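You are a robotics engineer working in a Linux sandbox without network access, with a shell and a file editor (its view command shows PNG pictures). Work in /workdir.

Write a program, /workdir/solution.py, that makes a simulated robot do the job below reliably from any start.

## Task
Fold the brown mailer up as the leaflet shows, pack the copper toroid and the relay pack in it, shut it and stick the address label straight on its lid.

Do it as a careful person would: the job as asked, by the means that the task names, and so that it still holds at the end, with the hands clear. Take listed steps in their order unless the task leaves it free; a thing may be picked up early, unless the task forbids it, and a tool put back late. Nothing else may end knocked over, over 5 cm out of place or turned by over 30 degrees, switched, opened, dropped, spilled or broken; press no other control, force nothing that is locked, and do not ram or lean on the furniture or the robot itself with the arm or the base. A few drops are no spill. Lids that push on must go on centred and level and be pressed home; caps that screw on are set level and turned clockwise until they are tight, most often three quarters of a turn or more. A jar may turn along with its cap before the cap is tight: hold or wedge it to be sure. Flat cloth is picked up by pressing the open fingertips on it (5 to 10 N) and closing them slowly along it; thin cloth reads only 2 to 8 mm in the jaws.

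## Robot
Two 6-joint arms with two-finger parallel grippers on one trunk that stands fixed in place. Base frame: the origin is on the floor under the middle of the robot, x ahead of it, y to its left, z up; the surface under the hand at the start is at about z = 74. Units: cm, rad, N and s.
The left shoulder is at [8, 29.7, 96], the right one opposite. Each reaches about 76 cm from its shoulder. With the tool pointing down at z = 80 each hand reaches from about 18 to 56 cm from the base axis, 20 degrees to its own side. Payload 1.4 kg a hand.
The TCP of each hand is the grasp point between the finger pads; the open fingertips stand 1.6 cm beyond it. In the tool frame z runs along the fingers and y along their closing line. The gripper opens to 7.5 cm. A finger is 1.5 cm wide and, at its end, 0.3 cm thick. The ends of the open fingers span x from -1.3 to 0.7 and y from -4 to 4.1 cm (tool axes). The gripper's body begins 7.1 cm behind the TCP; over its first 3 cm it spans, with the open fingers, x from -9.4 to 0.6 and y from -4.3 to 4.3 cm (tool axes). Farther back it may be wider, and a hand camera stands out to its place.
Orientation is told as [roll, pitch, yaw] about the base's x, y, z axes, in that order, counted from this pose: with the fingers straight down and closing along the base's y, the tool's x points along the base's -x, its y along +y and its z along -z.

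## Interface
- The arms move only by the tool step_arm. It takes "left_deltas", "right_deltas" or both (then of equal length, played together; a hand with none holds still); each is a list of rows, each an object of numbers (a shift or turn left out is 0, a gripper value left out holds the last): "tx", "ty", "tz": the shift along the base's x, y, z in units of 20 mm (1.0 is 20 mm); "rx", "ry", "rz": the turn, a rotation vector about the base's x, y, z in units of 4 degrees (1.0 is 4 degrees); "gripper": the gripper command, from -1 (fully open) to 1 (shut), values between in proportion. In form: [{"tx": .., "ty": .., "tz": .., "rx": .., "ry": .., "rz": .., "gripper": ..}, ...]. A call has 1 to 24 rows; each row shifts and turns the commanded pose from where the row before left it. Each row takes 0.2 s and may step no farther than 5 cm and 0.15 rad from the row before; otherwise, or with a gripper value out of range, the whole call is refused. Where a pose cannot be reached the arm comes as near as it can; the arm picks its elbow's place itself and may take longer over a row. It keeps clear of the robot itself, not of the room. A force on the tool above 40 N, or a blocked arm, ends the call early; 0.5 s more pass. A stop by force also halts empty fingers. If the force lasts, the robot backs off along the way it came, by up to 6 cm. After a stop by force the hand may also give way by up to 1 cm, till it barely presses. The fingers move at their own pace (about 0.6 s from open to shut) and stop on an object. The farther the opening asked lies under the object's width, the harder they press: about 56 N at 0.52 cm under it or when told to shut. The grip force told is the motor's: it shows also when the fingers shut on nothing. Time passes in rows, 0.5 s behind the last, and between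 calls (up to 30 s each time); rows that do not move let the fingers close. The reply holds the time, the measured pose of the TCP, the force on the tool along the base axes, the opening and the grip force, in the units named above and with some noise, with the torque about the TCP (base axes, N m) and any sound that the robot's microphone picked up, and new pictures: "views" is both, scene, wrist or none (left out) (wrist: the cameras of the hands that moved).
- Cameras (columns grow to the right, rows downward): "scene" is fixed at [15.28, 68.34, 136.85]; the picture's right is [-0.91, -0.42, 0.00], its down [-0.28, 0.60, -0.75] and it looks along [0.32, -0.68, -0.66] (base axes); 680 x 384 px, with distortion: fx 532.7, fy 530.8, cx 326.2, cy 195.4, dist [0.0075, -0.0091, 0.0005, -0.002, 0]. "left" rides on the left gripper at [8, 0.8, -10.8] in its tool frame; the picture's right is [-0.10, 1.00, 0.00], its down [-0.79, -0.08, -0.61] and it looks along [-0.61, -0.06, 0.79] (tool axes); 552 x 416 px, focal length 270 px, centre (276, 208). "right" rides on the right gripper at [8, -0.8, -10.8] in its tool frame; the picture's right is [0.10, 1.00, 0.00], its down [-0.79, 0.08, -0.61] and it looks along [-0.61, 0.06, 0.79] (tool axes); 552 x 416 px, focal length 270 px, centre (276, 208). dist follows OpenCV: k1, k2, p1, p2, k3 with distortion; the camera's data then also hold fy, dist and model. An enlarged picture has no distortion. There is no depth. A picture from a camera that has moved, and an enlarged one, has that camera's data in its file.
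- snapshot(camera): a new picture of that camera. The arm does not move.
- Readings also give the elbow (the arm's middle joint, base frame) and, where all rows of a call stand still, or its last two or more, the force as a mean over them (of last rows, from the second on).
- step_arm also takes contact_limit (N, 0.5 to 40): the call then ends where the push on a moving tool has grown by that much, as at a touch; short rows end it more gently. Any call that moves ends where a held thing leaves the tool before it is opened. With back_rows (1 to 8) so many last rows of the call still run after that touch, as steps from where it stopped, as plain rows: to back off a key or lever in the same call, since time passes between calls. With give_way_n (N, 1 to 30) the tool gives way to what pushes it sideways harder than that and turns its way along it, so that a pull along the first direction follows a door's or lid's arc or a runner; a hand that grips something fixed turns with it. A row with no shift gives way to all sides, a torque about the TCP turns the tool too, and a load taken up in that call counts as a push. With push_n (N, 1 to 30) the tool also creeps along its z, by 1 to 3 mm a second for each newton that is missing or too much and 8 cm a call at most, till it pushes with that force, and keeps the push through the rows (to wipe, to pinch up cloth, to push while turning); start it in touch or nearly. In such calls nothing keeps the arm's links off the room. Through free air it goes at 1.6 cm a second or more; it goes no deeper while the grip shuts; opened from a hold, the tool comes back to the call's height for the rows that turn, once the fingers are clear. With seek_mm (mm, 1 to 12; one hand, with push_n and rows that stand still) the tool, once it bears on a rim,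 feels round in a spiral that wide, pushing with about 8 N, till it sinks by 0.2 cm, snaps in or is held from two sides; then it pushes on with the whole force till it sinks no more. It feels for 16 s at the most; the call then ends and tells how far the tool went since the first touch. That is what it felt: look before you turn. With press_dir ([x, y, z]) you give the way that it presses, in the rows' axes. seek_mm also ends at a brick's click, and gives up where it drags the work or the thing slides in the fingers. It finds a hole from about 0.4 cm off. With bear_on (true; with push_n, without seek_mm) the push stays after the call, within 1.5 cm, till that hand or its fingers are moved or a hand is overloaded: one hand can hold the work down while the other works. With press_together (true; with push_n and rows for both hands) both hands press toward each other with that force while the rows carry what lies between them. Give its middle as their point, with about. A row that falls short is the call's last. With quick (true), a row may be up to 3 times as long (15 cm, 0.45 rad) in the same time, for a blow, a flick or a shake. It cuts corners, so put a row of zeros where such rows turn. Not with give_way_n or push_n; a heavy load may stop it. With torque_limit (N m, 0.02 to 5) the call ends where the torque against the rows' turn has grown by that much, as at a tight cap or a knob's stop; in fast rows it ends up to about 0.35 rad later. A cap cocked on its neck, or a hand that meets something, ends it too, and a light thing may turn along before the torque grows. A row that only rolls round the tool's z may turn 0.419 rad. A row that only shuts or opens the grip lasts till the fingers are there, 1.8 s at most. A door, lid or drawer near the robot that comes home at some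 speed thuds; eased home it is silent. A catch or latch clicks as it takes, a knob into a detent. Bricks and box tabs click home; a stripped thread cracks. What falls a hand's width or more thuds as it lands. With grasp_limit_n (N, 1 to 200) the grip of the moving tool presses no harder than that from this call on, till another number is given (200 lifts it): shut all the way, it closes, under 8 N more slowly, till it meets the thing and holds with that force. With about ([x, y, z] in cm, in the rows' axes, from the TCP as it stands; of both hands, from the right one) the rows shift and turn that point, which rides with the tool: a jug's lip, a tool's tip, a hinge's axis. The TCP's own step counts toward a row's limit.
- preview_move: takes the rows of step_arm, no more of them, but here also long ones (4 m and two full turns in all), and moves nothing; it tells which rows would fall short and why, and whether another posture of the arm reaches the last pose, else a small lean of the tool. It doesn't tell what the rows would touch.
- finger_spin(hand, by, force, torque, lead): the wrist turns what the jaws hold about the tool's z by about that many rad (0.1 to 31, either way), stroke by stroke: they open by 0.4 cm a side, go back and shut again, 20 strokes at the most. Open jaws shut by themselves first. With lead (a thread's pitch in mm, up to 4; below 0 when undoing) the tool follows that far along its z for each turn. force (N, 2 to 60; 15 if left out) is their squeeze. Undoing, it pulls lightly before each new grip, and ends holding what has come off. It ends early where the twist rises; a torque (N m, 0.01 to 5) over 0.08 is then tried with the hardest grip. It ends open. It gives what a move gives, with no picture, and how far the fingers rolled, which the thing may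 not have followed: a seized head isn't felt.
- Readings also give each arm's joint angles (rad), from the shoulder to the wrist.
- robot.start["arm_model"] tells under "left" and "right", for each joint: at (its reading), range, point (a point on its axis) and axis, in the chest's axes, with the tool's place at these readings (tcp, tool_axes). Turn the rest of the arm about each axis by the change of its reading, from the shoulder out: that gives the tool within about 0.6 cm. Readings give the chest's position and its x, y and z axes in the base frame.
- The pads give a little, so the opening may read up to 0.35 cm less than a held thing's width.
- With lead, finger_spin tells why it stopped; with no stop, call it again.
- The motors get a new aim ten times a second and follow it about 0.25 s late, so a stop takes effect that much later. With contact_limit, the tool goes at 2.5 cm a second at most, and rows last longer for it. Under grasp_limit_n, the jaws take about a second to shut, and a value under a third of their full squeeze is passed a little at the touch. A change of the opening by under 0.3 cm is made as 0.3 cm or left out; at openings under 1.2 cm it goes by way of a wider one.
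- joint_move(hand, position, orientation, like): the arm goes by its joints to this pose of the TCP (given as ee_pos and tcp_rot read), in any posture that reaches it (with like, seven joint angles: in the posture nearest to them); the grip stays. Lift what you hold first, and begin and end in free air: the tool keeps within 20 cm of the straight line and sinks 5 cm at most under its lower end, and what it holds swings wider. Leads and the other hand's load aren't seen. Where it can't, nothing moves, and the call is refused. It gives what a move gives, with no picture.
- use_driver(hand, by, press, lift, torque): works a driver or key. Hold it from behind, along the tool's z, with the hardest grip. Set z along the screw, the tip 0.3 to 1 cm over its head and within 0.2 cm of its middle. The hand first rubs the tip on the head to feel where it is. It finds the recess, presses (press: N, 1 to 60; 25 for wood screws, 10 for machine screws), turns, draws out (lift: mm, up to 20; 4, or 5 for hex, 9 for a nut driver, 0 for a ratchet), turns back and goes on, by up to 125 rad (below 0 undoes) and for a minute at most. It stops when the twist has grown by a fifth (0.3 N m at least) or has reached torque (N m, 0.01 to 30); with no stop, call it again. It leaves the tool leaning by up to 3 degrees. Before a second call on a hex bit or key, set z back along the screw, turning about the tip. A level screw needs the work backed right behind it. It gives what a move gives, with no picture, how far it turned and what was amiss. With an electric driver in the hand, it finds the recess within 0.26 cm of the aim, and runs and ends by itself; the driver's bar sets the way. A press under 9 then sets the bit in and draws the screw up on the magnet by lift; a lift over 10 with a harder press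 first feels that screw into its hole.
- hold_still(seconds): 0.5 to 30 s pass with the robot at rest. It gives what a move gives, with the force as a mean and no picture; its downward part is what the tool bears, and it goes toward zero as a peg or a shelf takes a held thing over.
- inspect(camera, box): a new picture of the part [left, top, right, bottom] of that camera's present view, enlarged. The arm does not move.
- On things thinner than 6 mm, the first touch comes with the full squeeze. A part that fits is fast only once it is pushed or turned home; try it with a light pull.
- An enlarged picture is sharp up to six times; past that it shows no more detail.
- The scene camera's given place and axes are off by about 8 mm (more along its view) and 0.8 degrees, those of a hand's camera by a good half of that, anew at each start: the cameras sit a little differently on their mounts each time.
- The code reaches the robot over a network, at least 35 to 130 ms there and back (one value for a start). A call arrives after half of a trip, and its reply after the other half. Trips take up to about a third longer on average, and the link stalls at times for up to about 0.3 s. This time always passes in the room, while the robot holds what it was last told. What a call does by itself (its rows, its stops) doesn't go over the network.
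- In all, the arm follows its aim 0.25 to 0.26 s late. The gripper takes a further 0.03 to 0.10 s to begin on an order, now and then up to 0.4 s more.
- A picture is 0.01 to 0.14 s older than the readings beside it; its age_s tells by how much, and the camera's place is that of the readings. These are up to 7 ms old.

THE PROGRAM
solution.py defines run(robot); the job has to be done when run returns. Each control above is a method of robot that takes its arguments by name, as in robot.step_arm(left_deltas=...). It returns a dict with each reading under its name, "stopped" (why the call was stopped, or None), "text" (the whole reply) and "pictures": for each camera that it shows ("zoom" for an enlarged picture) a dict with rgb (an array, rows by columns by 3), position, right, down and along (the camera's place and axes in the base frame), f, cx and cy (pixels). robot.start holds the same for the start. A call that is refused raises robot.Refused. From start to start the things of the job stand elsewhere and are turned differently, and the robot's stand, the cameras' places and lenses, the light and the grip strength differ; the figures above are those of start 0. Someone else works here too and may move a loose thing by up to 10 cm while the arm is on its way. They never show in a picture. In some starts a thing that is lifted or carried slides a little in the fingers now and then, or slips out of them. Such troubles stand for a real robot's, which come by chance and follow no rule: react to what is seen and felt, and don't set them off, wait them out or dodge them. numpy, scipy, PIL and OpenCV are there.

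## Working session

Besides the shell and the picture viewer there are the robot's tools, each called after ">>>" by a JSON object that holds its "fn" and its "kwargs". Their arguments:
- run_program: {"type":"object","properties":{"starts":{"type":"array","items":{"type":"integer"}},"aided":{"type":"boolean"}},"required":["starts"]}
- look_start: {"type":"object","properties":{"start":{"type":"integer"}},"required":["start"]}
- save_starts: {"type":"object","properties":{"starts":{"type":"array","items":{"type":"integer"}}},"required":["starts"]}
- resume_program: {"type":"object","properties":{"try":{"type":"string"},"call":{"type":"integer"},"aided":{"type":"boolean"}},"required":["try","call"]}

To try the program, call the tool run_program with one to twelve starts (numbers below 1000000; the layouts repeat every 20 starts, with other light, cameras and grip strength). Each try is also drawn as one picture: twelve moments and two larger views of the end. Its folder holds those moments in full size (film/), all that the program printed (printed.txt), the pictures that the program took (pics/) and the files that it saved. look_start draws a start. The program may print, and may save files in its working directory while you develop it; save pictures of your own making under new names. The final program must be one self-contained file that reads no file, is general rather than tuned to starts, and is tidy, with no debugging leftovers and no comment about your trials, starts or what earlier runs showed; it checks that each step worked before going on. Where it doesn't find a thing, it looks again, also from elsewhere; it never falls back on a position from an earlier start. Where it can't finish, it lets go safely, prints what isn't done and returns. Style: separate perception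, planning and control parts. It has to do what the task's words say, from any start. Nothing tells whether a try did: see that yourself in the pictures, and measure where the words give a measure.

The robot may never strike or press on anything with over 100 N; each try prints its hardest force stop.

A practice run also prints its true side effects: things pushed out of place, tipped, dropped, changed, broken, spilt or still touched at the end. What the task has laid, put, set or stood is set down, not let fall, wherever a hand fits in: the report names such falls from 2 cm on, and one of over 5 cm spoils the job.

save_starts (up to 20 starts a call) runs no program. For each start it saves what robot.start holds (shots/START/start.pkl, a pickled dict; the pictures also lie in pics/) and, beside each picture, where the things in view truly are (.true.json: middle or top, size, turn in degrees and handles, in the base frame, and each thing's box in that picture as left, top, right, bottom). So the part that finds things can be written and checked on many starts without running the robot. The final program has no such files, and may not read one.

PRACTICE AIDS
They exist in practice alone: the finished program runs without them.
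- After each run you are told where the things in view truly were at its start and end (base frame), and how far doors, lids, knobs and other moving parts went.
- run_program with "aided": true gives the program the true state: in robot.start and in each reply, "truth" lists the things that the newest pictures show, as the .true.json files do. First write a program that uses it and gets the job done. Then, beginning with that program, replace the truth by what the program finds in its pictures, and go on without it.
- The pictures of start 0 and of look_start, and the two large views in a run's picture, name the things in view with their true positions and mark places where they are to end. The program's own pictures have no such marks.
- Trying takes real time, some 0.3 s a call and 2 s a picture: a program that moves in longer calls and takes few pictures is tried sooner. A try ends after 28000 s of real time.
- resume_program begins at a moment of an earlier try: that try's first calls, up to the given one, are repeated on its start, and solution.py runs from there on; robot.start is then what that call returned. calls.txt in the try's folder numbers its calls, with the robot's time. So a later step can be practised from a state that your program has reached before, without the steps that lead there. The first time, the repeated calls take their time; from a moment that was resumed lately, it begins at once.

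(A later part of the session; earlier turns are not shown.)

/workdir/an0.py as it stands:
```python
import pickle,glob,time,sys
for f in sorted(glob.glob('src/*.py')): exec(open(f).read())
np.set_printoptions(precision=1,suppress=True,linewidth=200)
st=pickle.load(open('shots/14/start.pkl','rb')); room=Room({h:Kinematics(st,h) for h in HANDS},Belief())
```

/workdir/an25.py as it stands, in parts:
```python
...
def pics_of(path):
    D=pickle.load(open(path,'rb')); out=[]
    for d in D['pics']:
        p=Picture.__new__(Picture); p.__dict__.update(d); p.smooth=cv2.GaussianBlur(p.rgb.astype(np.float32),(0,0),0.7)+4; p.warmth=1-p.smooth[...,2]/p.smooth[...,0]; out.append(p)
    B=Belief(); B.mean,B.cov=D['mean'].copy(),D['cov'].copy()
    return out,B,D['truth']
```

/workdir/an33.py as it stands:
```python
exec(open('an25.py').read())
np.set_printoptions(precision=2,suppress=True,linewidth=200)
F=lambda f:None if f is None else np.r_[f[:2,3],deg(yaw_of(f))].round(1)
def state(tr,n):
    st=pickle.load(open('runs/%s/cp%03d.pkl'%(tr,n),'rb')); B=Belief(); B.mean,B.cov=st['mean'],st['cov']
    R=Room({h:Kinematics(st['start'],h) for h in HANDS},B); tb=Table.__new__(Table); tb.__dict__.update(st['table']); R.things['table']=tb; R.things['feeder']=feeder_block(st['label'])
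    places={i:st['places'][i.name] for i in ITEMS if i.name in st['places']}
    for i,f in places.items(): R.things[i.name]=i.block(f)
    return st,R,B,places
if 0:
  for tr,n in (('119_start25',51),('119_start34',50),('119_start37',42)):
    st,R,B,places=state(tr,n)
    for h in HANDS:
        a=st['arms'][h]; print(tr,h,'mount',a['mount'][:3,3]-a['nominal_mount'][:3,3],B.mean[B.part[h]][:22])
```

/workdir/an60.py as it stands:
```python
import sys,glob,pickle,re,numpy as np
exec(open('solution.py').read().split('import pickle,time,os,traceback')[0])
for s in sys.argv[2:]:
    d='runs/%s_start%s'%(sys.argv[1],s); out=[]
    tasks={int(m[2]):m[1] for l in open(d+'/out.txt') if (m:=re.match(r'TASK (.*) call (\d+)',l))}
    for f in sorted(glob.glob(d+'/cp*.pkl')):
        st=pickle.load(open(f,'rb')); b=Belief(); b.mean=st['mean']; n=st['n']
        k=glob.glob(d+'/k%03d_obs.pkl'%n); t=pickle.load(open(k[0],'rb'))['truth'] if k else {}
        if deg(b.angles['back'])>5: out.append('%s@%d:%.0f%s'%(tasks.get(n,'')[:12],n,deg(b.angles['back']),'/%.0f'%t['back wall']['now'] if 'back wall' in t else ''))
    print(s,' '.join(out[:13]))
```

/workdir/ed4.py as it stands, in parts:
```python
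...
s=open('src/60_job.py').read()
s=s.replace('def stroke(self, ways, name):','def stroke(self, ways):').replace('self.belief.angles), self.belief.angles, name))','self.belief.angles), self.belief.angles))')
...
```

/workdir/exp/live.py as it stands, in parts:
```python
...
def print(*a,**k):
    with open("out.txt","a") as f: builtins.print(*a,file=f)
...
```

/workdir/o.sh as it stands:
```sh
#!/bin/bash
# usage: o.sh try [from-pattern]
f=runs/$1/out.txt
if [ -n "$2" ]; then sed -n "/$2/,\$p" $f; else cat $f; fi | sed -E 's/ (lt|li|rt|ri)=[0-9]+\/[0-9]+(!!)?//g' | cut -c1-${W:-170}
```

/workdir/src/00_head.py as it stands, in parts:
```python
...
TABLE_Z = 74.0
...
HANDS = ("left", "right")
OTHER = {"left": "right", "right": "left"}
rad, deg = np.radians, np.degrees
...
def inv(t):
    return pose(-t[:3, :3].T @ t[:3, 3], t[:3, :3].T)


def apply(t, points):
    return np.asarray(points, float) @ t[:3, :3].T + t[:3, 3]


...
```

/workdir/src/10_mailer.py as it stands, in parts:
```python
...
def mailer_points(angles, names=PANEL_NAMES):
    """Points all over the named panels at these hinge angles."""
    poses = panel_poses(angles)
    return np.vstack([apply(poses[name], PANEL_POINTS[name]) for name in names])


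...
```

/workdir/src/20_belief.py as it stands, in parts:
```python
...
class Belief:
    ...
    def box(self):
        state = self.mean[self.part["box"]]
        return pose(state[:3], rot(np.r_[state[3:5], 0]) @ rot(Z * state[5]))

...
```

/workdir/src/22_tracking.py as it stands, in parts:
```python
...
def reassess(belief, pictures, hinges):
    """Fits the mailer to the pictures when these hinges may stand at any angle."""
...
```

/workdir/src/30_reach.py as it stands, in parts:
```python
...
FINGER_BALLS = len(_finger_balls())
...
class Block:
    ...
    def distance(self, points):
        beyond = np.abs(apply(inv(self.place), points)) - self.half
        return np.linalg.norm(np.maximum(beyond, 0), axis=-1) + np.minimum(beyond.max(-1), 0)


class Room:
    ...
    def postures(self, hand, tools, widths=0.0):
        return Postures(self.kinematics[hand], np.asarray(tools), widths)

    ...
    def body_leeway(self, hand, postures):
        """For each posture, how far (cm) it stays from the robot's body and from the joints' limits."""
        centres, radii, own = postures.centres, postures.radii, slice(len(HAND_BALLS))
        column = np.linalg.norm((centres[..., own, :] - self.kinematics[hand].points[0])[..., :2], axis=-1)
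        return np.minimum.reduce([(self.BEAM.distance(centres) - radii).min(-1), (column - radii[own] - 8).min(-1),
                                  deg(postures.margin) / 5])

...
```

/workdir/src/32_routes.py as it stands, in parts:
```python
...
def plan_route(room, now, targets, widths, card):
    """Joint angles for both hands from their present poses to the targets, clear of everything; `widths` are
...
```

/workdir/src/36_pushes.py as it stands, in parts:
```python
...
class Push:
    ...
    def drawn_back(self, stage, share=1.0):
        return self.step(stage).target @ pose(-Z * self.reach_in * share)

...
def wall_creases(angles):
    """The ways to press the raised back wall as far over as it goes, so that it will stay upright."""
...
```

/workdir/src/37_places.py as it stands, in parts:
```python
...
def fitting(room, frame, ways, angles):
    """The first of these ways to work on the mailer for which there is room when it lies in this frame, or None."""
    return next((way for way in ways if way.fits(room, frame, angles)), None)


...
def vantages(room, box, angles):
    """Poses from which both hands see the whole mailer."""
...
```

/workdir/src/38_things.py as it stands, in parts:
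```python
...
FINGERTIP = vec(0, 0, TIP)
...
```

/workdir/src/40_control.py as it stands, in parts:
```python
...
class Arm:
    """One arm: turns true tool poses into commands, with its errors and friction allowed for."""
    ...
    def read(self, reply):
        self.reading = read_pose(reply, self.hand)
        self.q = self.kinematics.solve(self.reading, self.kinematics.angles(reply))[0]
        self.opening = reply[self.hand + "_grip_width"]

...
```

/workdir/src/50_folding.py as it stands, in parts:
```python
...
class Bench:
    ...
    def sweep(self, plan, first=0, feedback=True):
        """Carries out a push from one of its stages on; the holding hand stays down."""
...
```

```bash
cd /workdir && W=200 ./o.sh 133_start84 "TASK back call 171" | head -24; echo; W=200 ./o.sh 133_start91 "TASK back call 353" | head -30; cat vj.py
```

```text
TASK back call 171 t 284 real 365 cpu 42
  move [ 30.5  -3.2 -95.2] -> [ 37.5  -3.  -92. ]
  look[173] box [ 30.4  -3.2 -95.1] err [0.2 0.1 0.9] 
  obs[183] box [ 37.6  -3.2 -91.9] err [0.2 0.2 1.1] ro=0/4 rt=0/-2 ri=0/-3 rfe=0/3
  look[186] box [ 37.6  -3.2 -91.9] err [0.2 0.2 1.1] 
  look[189] box [ 37.6  -3.1 -91.3] err [0.2 0.3 1.7] 
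     at[191] r tip [ 5.5 14.7 13.5] w 0.00 f [13.3, -1.2, -0.7] angles [53.5  8.1  1.8] lag [ 0.1 -0.2 -0.1] more [ 0.1 -0.2 -0.2] 
     at[192] r tip [ 5.6  6.4 16.1] w 0.00 f [9.2, -0.6, -1.1] angles [79.7  8.1  1.8] lag [-0.   0.2  0.3] more [0.1 0.1 0.2] 
     at[193] r tip [ 5.8 -0.5 15.6] w 0.00 f [9.3, -0.8, -0.9] angles [105.8   8.1   1.8] lag [-0.2 -0.3  0.1] more [-0.2 -0.3  0.3] 
     at[194] r tip [ 5.5 -7.1 11.6] w 0.00 f [6.3, -2.3, -1.6] angles [132.    8.1   1.8] lag [ 0.1 -0.1  0. ] more [-0.1 -0.4  0.4] 
     pushed[194] r tip [ 5.5 -7.1 11.6] w 0.00 f [6.3, -2.3, -1.6]  
  obs[201] box [ 37.5  -3.2 -91.9] err [0.2 0.2 1.1] front=81/82 ro=0/2 ri=0/-2
TASK back call 201 t 336 real 429 cpu 50
back: no clear way for the hands
     trouble: front=81 ['fold_back', 'push', 'take_hold', 'travel', 'plan_route']
  obs[208] box [ 37.5  -3.2 -91.8] err [0.2 0.2 1.2] front=81/82 ro=0/3
TASK back call 208 t 351 real 475 cpu 60
back: no clear way for the hands
     trouble: front=81 ['fold_back', 'push', 'take_hold', 'travel', 'plan_route']
  obs[215] box [ 37.4  -3.2 -91.8] err [0.1 0.2 1.2] front=81/83 ro=0/3
TASK back call 215 t 366 real 504 cpu 72
back: no clear way for the hands
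     trouble: front=81 ['fold_back', 'push', 'take_hold', 'travel', 'plan_route']
  obs[222] box [ 37.4  -3.2 -91.8] err [0.1 0.2 1.2] front=81/83 lo=0/3 lt=0/-3

TASK back call 353 t 573 real 655 cpu 69
  move [ 32.4  -2.7 -90.4] -> [ 37.5   6.  -92. ]
  look[357] box [ 32.4  -2.7 -90.4] err [-1.5 -0.5 -1.4] rfe=-1/1
  obs[366] box [ 37.5   5.9 -92.9] err [-1.4 -0.7 -0.9] ri=0/-5!!
  look[370] box [ 37.5   5.9 -92.9] err [-1.4 -0.7 -0.9] ri=0/-3
  look[374] box [ 37.6   6.1 -93.1] err [-1.3 -0.5 -1.1] ri=0/-3
     at[376] l tip [-5.6 14.  13.4] w 0.00 f [12.2, 0.5, -1.4] angles [55.5  8.1  1.8] lag [0.  0.4 0.2] more [0.  0.5 0.2] 
     at[377] l tip [-5.7  2.7 16.2] w 0.00 f [9.9, 1.1, -0.9] angles [93.7  8.1  1.8] lag [ 0.1 -0.2  0.2] more [0.2 0.3 0.5] 
     at[378] l tip [-5.4 -7.  11.8] w 0.00 f [6.7, 2.2, -1.3] angles [132.    8.1   1.8] lag [-0.2 -0.2 -0.1] more [-0.1  0.   0.3] 
     pushed[378] l tip [-5.4 -7.  11.8] w 0.00 f [6.7, 2.2, -1.3]  
  obs[385] box [ 37.4   5.9 -92.9] err [-1.4 -0.7 -0.9] front=80/81
TASK back call 385 t 630 real 712 cpu 77
  move [ 37.4   5.9 -92.9] -> [ 37.5  -3.  -96. ]
  look[387] box [ 37.4   5.9 -92.9] err [-1.4 -0.7 -0.9] 
  obs[395] box [ 37.8  -2.5 -95.3] err [-1.6 -0.7 -1.3] front=80/82 ro=0/3 ri=0/-5!!
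  look[399] box [ 37.8  -2.5 -95.3] err [ 4.6 -4.9 13.7] TILT 26 lo=0/2 lt=0/-2
back: the mailer is not where it was
     trouble: front=80 back=59 ['fold_back', 'push', 'take_hold', '<lambda>', '_', 'look']
  obs[411] box [  31.4    2.8 -111.3] err [-1.5 -0.6 -1.3] front=80/81 ri=0/-5!!
TASK back call 411 t 695 real 787 cpu 108
  move [  31.4    2.8 -111.3] -> [ 34.5   3.  -92. ]
  look[415] box [  31.4    2.8 -111.3] err [-1.5 -0.6 -1.3] 
  obs[425] box [ 34.7   2.9 -91.9] err [-1.6 -0.7 -0.9] front=80/81 ro=0/2
  look[429] box [ 34.8   2.9 -91.8] err [-1.5 -0.7 -0.8] 
  look[432] box [ 35.    2.8 -91.3] err [-1.3 -0.8 -0.3] 
     at[434] r tip [0.1 3.1 8.5] w 0.00 f [8.4, 2.6, -3.7] angles [105.    1.8] lag [-0.1 -0.2  0.1] more [-0.1 -0.2  0.2] 
     at[435] r tip [ 0.  -0.7  7.1] w 0.00 f [6.5, 1.2, -3.3] angles [130.    3.6] lag [-0.   0.  -0.1] more [-0.1 -0.2  0. ] 
     at[436] r tip [-0.1 -2.2  5.6] w 0.00 f [3.4, -2.1, 6.3] angles [143.   10.5] lag [ 0.1 -0.2 -0.3] more [-0.1 -0.4 -0.3] 
     pushed[437] r tip [-0.1 -2.2  5.6] w 0.00 f [3.4, -2.1, 6.3]  
  obs[444] box [ 34.6   2.9 -92.1] err [-1.6 -0.7 -1.1] front=80/81 lo=0/2 lt=0/-2
# virtual job: planning only.  usage: vj.py try[:call] ...
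exec(open('an33.py').read())
import re
def virtual(tr,n=None):
    if n is None: n=int(re.search(r'TASK clearing call (\d+)',open('runs/%s/out.txt'%tr).read())[1])
    st,R,B,places=state(tr,n); log=[]; t0=time.time()
    class W:
        def __init__(s): s.places=places; s.label=st['label']; s.locked=set(st['locked']); s.inside=[]
        def observe(s,h=()): pass
        def forget_item(s,i): s.places.pop(i,None); R.things.pop(i.name,None)
        def contents(s): return s.inside
        def find_label_again(s): pass
        def label_on_lid(s): pass
        def search_item(s,i): raise Trouble('search')
    w=W(); A=lambda n,a:B.expect(n,a,1)
    class Bn:
        def release(s,*a): pass
        def back_off(s): raise SystemError
        def slide(s,p): B.put(p.path[-1],.1,.1); log.append('S%s'%F(B.box).round().astype(int))
        def carry(s,p): B.put(p.path[-1],.1,.1); log.append('C%s'%F(B.box).round().astype(int))
        def pinch(s,p): A('front',22); log.append('pinch')
        def fold_over(s,p): A('front',80); log.append('fold')
        def raise_back_wall(s,a,b): A('back',40); log.append('lift')
        def push(s,p,d=0):
            if 'ear' in p.panel: A(p.panel,90)
            else: A('back',66 if deg(B.angles['back'])<58 else 83)
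            log.append(''.join(x[0] for x in p.panel.split()))
        def swing(s,p,d): A(p.panel,55 if p.panel=='tuck' else 88); log.append(''.join(x[0] for x in p.panel.split()))
        def roll(s,p):
            for part in ("outer","top","inner","front ear","back ear"): A(f"{p.hand} {part}",89.5); w.locked.add(f"{p.hand} {part}")
            A('front',88); A('back',88); log.append('roll')
        def shut(s,p):
            for n in ('lid','tuck'): A(n,90)
            log.append('shut')
    class H:
        def transfer(s,i,planner,into):
            p=planner(w.places[i]); log.append(('pack ' if into else 'park ')+i.name[0]+p.hand[0])
            if into: w.inside.append(i)
            else: w.places[i]=p.result; R.things[i.name]=i.block(p.result)
        def drag(s,i,planner):
            p=planner(w.places[i]); log.append('drag '+i.name[0]+p.hand[0]+str(F(p.result).round())); w.places[i]=p.result; R.things[i.name]=i.block(p.result)
        def peel(s,p): log.append('peel'+p.hand[0])
        def hover(s,p): return 1
        def lay(s,*a): pass
        def smooth(s,*a): pass
    j=Job.__new__(Job); j.belief,j.room,j.watcher,j.bench,j.handling=B,R,w,Bn(),H()
    j.unchecked=False; j.peel=None; j.__dict__.update(st['job']); j.layout=None; j.done-={'clearing'}; log.append(str(F(B.box).round()))
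    try:
        while (t:=j.next_task()) is not None:
            t1=time.time(); j.tries[t[0]]+=1; j.moving=[]; t[1]()
            if time.time()-t1>20: log.append('(%.0fs)'%(time.time()-t1))
            if j.tries[t[0]]>8: raise Trouble('loop')
        log.append('DONE')
    except Trouble as e: log.append('!! %s: %s'%(t[0],e))
    print(tr,'L%d'%(int(tr.split('start')[1])%20),' '.join(log).replace('  ',' ').replace('[ ','['),'%.0fs'%(time.time()-t0),flush=True)
if __name__=='__main__':
  for a in sys.argv[1:]:
    virtual(*[int(x) if x.isdigit() else x for x in a.split(':')])
```

```bash
cd /workdir && cat an25.py | head -30; cat > an61.py <<'E'
exec(open('an33.py').read())
def rig_of(tr,n):
    st,R,B,places=state(tr,n); arms={}
    for h in HANDS:
        a=Arm.__new__(Arm); a.__dict__.update(st['arms'][h]); a.belief=B; a.kinematics=R.kinematics[h]; arms[h]=a
    return st,R,B,arms
def detail(R,h,P,card):
    c,r=P.centres,P.radii; body=slice(FINGER_BALLS,None)
    g=dict(body=R.body_leeway(h,P),table_z=(c[...,body,2]-r[body]-TABLE_Z).min(-1),card=(cKDTree(card).query(c)[0]-r).min(-1),**{k:(b.distance(c)-r).min(-1) for k,b in R.things.items()})
    return g
if __name__=='__main__':
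  for tr,n in (('133_start84',201),('133_start91',395)):
    if n==395:
        st,R,B,arms=rig_of(tr,385); P,B2,T=pics_of('runs/%s/k395_obs.pkl'%tr); reassess(B2,P,[]); B.mean=B2.mean
        now=vantages(R,B.box,B.angles)
    else:
        st,R,B,arms=rig_of(tr,n); now={h:arms[h].goal for h in HANDS}
    plan=fitting(R,B.box,wall_creases(B.angles),B.angles); print(tr,F(B.box),plan.hand)
    targets={plan.hand:B.box@plan.drawn_back(plan.stages[0]),OTHER[plan.hand]:B.box@plan.hold.approach}
    card=apply(B.box,mailer_points(B.angles))
    for h in HANDS:
        print(h,'now',now[h][:3,3],now[h][:3,2],'to',targets[h][:3,3],targets[h][:3,2],deg(R.postures(h,now[h]).q),deg(R.postures(h,targets[h]).q))
        print('   ',{k:np.round(v,1) for k,v in detail(R,h,R.postures(h,[now[h],targets[h]]),card).items()})
    try:
        route=plan_route(R,now,targets,dict(left=(0,0),right=(0,0)),card); print(len(route))
        tools=[s for a,b in zip(route,route[1:]) for s in sweep(R,a,b,2.0,.15)]
        for h in HANDS: print(h,detail(R,h,R.postures(h,[s[h] for s in tools]),card)['card'],np.array([apply(inv(B.box)@s[h],FINGERTIP) for s in tools])[-5:])
    except Trouble as e: print(e)
E
python3 an61.py; sed -n '/^39[5-9] /p' runs/133_start91/log.txt
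```

```text
exec(open('an0.py').read())
def pics_of(path):
    D=pickle.load(open(path,'rb')); out=[]
    for d in D['pics']:
        p=Picture.__new__(Picture); p.__dict__.update(d); p.smooth=cv2.GaussianBlur(p.rgb.astype(np.float32),(0,0),0.7)+4; p.warmth=1-p.smooth[...,2]/p.smooth[...,0]; out.append(p)
    B=Belief(); B.mean,B.cov=D['mean'].copy(),D['cov'].copy()
    return out,B,D['truth']
133_start84 [ 37.5  -3.2 -91.9] right
left now [30.72  9.85 98.5 ] [ 0.3  -0.43 -0.85] to [34.83  9.67 77.6 ] [ 0.   -0.62 -0.79] [ 36.02  -8.31 113.94  44.02  79.88 -15.85] [ 16.87  35.35 119.57  12.29  53.91  21.05]
    {'body': array([8.8, 7.8]), 'table_z': array([28.2,  6.4]), 'card': array([17.7,  1.2]), 'table': array([30.8, 13.2]), 'feeder': array([37.2, 31.1]), 'relay pack': array([35.7, 22. ]), 'copper toroid': array([27.2,  8.4])}
right now [ 30.76 -16.22  98.52] [ 0.31  0.44 -0.85] to [49.83 -8.7  83.4 ] [-0.1   0.84 -0.53] [ 23.77 -15.19 119.1   47.69  74.11 -26.85] [ 8.69 65.92 55.33 55.98 31.72  7.9 ]
    {'body': array([7.4, 1.7]), 'table_z': array([28.1,  8.4]), 'card': array([17.8,  1.9]), 'table': array([36.5, 10.2]), 'feeder': array([21.1,  2.2]), 'relay pack': array([60.7, 49.1]), 'copper toroid': array([46. , 33.2])}
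no clear way for the hands
133_start91 [ 37.9  -2.5 -95.1] right
left now [32.18 10.36 98.51] [ 0.3  -0.43 -0.85] to [37.06 10.41 77.59] [-0.   -0.62 -0.79] [ 33.6   -6.45 112.26  44.    78.85 -18.38] [ 14.77  38.44 113.27  17.21  53.45  18.39]
    {'body': array([ 8.8, 10.1]), 'table_z': array([28.1,  6.4]), 'card': array([17.7,  2. ]), 'table': array([32.2, 13.4]), 'feeder': array([44.3, 39.6]), 'relay pack': array([29.4, 10.7]), 'copper toroid': array([30.8, 16.4])}
right now [ 32.18 -15.41  98.51] [ 0.3   0.43 -0.85] to [50.27 -8.42 83.68] [-0.08  0.79 -0.61] [ 24.17 -11.39 116.12  47.06  74.24 -26.84] [ 9.75 64.39 54.74 56.   37.58 13.13]
    {'body': array([8.2, 1.6]), 'table_z': array([28.1,  9.4]), 'card': array([17.9,  1.9]), 'table': array([31.4,  1.3]), 'feeder': array([25.7, 11.1]), 'relay pack': array([48.9, 36.2]), 'copper toroid': array([54.2, 44.9])}
4
left [17.99 18.41 18.86 19.37 19.95 20.28 20.56 20.91 21.33 21.81 22.36 22.96 21.57 20.22 18.96 17.79 16.73 15.8  15.02 14.43 13.95 12.7  11.51  9.8   8.12  6.52  5.04  3.81  3.02  1.95] [[-16.5   -1.67   8.01]
 [-15.35  -1.57   6.54]
 [-14.18  -1.57   5.09]
 [-13.01  -1.67   3.68]
 [-11.84  -1.87   2.3 ]]
right [17.08 16.09 15.15 14.27 13.5  12.82 12.29 11.89 11.57 11.38 11.31 11.35  9.52  7.68  5.83  3.99  2.18  0.57  0.53  0.8   1.12  1.41  1.9   1.9   1.9   1.9   1.9   1.9   1.9   1.9 ] [[ 3.48 12.61  8.74]
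 [ 3.48 12.61  8.74]
 [ 3.48 12.61  8.74]
 [ 3.48 12.61  8.74]
 [ 3.48 12.61  8.74]]
396 670.0 l22r22 [37.22, 10.41, 77.23] w0.00 f[1.1, 0.8, 2.7] | [50.81, -6.73, 82.71] w0.00 f[-0.9, 0.4, 0.2]
397 671.1 l2 [36.92, 10.49, 77.19] w0.00 f[1.0, 0.6, 2.9] | [50.8, -6.72, 82.7] w0.00 f[-1.5, -1.4, 0.9]
398 672.1 l2 [36.84, 10.51, 77.31] w0.00 f[4.8, 0.4, -4.0] | [50.8, -6.71, 82.69] w0.00 f[-0.4, -0.4, 1.3]
```

```bash
cd /workdir && python3 an60.py 133 84; grep -n "ro=\|back=" runs/133_start86/out.txt | sed -n '/curled/,$p' | cut -c1-190 | head -8;  grep "curled" runs/*/out.txt | grep "back=" | cut -c1-190 | grep -v "133_start8[56]" | head -20; cat src/37_places.py | sed -n 1,75p
```

```text
84 back@171:42 back@201:64 back@208:63 back@215:64 back@222:63 back@229:63 back@236:64 back@243:63 back@250:63
149:     curled[418] r tip [7.7 0.3 2. ] w 2.36 f [0.0, 2.2, 4.8]  ri=83 ro=88 rfe=89 rt=83 lfe=88 rbe=89 front=86 lbe=86 back=79
157:     trouble: lfe=88 rt=71 front=86 rfe=89 ri=107 ro=89 lbe=86 rbe=89 ['roll', 'roll', 'seat_tab']
158:  obs[443] box [ 38.8  -0.2 -98.1] err [-1.   0.1 -0.1] front=86/87 lfe=88/88 ro=89/95!! rt=71/39!! ri=107/1!! rbe=89/90 rfe=89/90
164:  obs[460] box [ 38.7  -0.1 -98.3] err [-1.   0.2 -0.3] front=80/83 lbe=86/87 lfe=88/89 ro=51/92!! rt=44/37!! ri=64/0!! rbe=88/90 rfe=86/90
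166:  look[463] box [ 38.7  -0.1 -98.3] err [-1.   0.2 -0.3] lo=0/2 lt=0/-5!! li=0/3 ro=51/92!! rt=44/37!! ri=64/0!!
167:  look[465] box [ 38.8  -0.2 -97.9] err [-1.1  0.1  0.1] lo=0/2 lt=0/-5!! li=0/3 ro=51/92!! rt=44/37!!
177:     curled[478] r tip [ 8.9 -0.1  1.5] w 2.36 f [-2.0, 1.0, 4.6]  rfe=87 ri=108 ro=15 lfe=88 rbe=91 rt=74 front=85 lbe=86
180:     trouble: lfe=88 front=85 rfe=87 ri=64 lbe=86 ro=17 rbe=91 rt=44 back=78 ['roll', 'roll', 'seat_tab']
runs/128_start43/out.txt:     curled[329] r tip [7.8 0.4 1.9] w 2.44 f [-0.3, 3.4, 4.0]  ri=81 ro=88 rfe=89 rt=84 rbe=89 lfe=88 front=87 lbe=89 back=78
runs/128_start43/out.txt:     curled[402] r tip [ 8.8 -0.5  1.2] w 2.37 f [-1.3, 2.4, 3.6]  rfe=89 ro=89 ri=104 rt=74 lfe=88 rbe=89 front=87 lbe=89 back=79
runs/128_start53/out.txt:     curled[380] r tip [7.6 0.3 2.1] w 2.44 f [-0.3, 1.9, 4.5]  rfe=89 ri=75 ro=88 rt=88 lfe=87 rbe=89 front=86 lbe=92 back=80
runs/133_start114/out.txt:     curled[294] r tip [7.6 0.4 2.2] w 2.38 f [-0.6, 2.0, 5.1]  ro=88 ri=83 rfe=89 rt=83 rbe=89 lfe=88 front=86 lbe=89 back=79
runs/133_start91/out.txt:     curled[565] r tip [7.6 0.1 2. ] w 2.36 f [-1.3, 2.7, 4.5]  rfe=89 ri=81 ro=88 rt=83 lfe=88 rbe=89 front=87 lbe=86 back=78
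runs/133_start91/out.txt:     curled[631] r tip [ 8.7 -0.4  1.3] w 2.40 f [-2.4, 0.0, 4.2]  rfe=89 ro=89 ri=105 rt=73 lfe=88 rbe=89 front=86 lbe=86 back=80
runs/133_start91/out.txt:     curled[673] r tip [ 8.6 -0.3  1.5] w 2.36 f [-2.0, 1.9, 4.8]  rfe=89 ro=89 ri=104 rt=74 lfe=88 rbe=89 front=86 lbe=86 back=79
runs/133_start91/out.txt:     curled[717] r tip [ 8.8 -0.5  1.3] w 2.44 f [-1.3, 1.6, 3.8]  rfe=89 ro=89 ri=105 rt=74 lfe=88 rbe=89 front=86 lbe=86 back=79
runs/133_start91/out.txt:     curled[760] r tip [ 8.8 -0.6  1.3] w 2.44 f [-1.3, 2.0, 3.9]  rfe=89 ro=89 ri=103 rt=75 lfe=88 rbe=89 front=86 lbe=86 back=79
runs/133_start95/out.txt:     curled[372] r tip [7.5 0.4 2. ] w 2.47 f [-0.1, 3.2, 5.1]  ri=80 ro=88 rfe=89 rt=85 rbe=89 lfe=88 front=87 lbe=87 back=79
runs/133_start97/out.txt:     curled[373] r tip [7.5 0.6 2. ] w 2.40 f [1.4, 2.8, 3.8]  ri=76 ro=88 rfe=89 rt=87 rbe=89 lfe=88 front=86 lbe=89 back=79
runs/133_start99/out.txt:     curled[472] l tip [-7.6  0.3  2.1] w 2.44 f [-1.8, -1.5, 4.5]  li=78 lo=88 lfe=89 lt=84 lbe=89 rfe=88 front=88 rbe=90 back=78
# ---------------------------------------------------------------- planning: where the mailer should lie

BEST_PLACE = level(37.5, 0, rad(-92))


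def fitting(room, frame, ways, angles):
    """The first of these ways to work on the mailer for which there is room when it lies in this frame, or None."""
    return next((way for way in ways if way.fits(room, frame, angles)), None)


def mailer_room(room, frames, angles):
    """For each frame, how far the mailer stays from the things around it, from the robot, and from toppling off the table."""
    shape = mailer_points(angles)
    shape = shape[np.unique(np.rint(shape / 2.2), axis=0, return_index=True)[1]]
    shape = np.vstack([shape[::3], Model(np.eye(4), angles).points[::3]])
    gaps = []
    for part in np.array_split(np.asarray(frames), len(frames) // 1000 + 1):
        points = shape @ np.swapaxes(part[:, :3, :3], 1, 2) + part[:, None, :3, 3]
        limits = [thing.distance(points) for thing in room.things.values()] + [points[..., 0] - 10.5]
        limits.append(np.where(shape[:, 2] > 1.2, room.BEAM.distance(points), np.inf))
        gaps.append(np.minimum(np.min(limits, (0, 2)), part[:, 0, 3] + 3.5 * part[:, 0, 1] - room.things["table"].edge - 5))
    return np.concatenate(gaps)


def awkwardness(frame, wanted):
    shift = np.abs(frame[:2, 3] - wanted[:2, 3])
    return shift @ [1, 0.12] + 0.3 * deg(abs(wrap(yaw_of(frame) - yaw_of(wanted))))


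def best_frame(room, wanted, angles, suits):
    """The frame nearest to the wanted one in which the mailer has room and which suits the next job, also if it is
    missed a little; or None."""
    frames = sorted((level(wanted[0, 3] + x, y, yaw_of(wanted) + rad(turn)) for x in np.arange(-9, 7.6, 1.5)
                     for y in wanted[1, 3] + np.arange(-21, 22, 3) for turn in (0, -4, 4, -9, 9, -16, 16, -25, 25, -35, 35)),
                    key=lambda frame: awkwardness(frame, wanted))
    front = 11.5 if angles["front"] < rad(55) else 6
    frames = [frame for frame, spare in zip(frames, mailer_room(room, frames, angles))
              if spare > 0.7 and min(apply(frame, vec(u, -front, 0))[0] for u in (-4, 4)) > room.things["table"].edge]
    fallback = None
    for frame in filter(suits, frames[:200]):
        if all(suits(frame @ level(0, 0.6 * way, rad(2 * way), 0)) for way in (-1, 1)):
            return frame
        fallback = frame if fallback is None else fallback
    return fallback


def frames_between(start, goal):
    count = max(1, math.ceil(max(np.array(gap(start, goal)) / [1.2, rad(4)])))
    return [blend(start, goal, share) for share in np.linspace(0, 1, count + 1)]


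def plan_slide(room, start, goal, angles):
    """Frames, closely spaced, through which the mailer can slide from one to another."""
    direct = frames_between(start, goal)
    spare = mailer_room(room, direct, angles)
    if spare.min() > min(spare[0], spare[-1], 1.5) - 0.25:
        return direct
    axes = np.arange(16, 54, 1.5), np.arange(-26, 27, 2.0), rad(np.arange(0, 360, 10))
    states = np.stack(np.meshgrid(*axes, indexing="ij"), -1)
    index = np.arange(states.size // 3).reshape(states.shape[:3])
    frames = np.array([level(*state) for state in states.reshape(-1, 3)])
    toll = 1 + 12 * np.maximum(0, 2 - mailer_room(room, frames, angles)) ** 2
    toll[np.r_[index[[0, -1]].ravel(), index[:, [0, -1]].ravel()]] = 1e6
    links = [(index.ravel(), np.roll(index, step, (0, 1, 2)).ravel(), np.linalg.norm(np.multiply(step, [1.5, 2, 2.6])))
             for step in itertools.product((-1, 0, 1), repeat=3) if any(step)]
    first, second, costs = (np.concatenate(parts) for parts in zip(*[(a, b, length * (toll[a] + toll[b])) for a, b, length in links]))
    nearest = lambda frame: np.argmin(np.linalg.norm(frames[:, :2] - frame[:2], axis=(1, 2)) + 1e-5 * toll
                                      + 20 * np.linalg.norm(frames[:, :2, 0] - frame[:2, 0], axis=1))
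    before = dijkstra(csr_matrix((costs, (first, second))), indices=nearest(goal), return_predecessors=True)[1]
    nodes = [nearest(start)]
    while before[nodes[-1]] >= 0:
        nodes.append(before[nodes[-1]])
    corners = [start] + list(frames[nodes[1:-1]]) + [goal]
    spare, path, here = mailer_room(room, corners, angles), [start], 0
    while here < len(corners) - 1:
```

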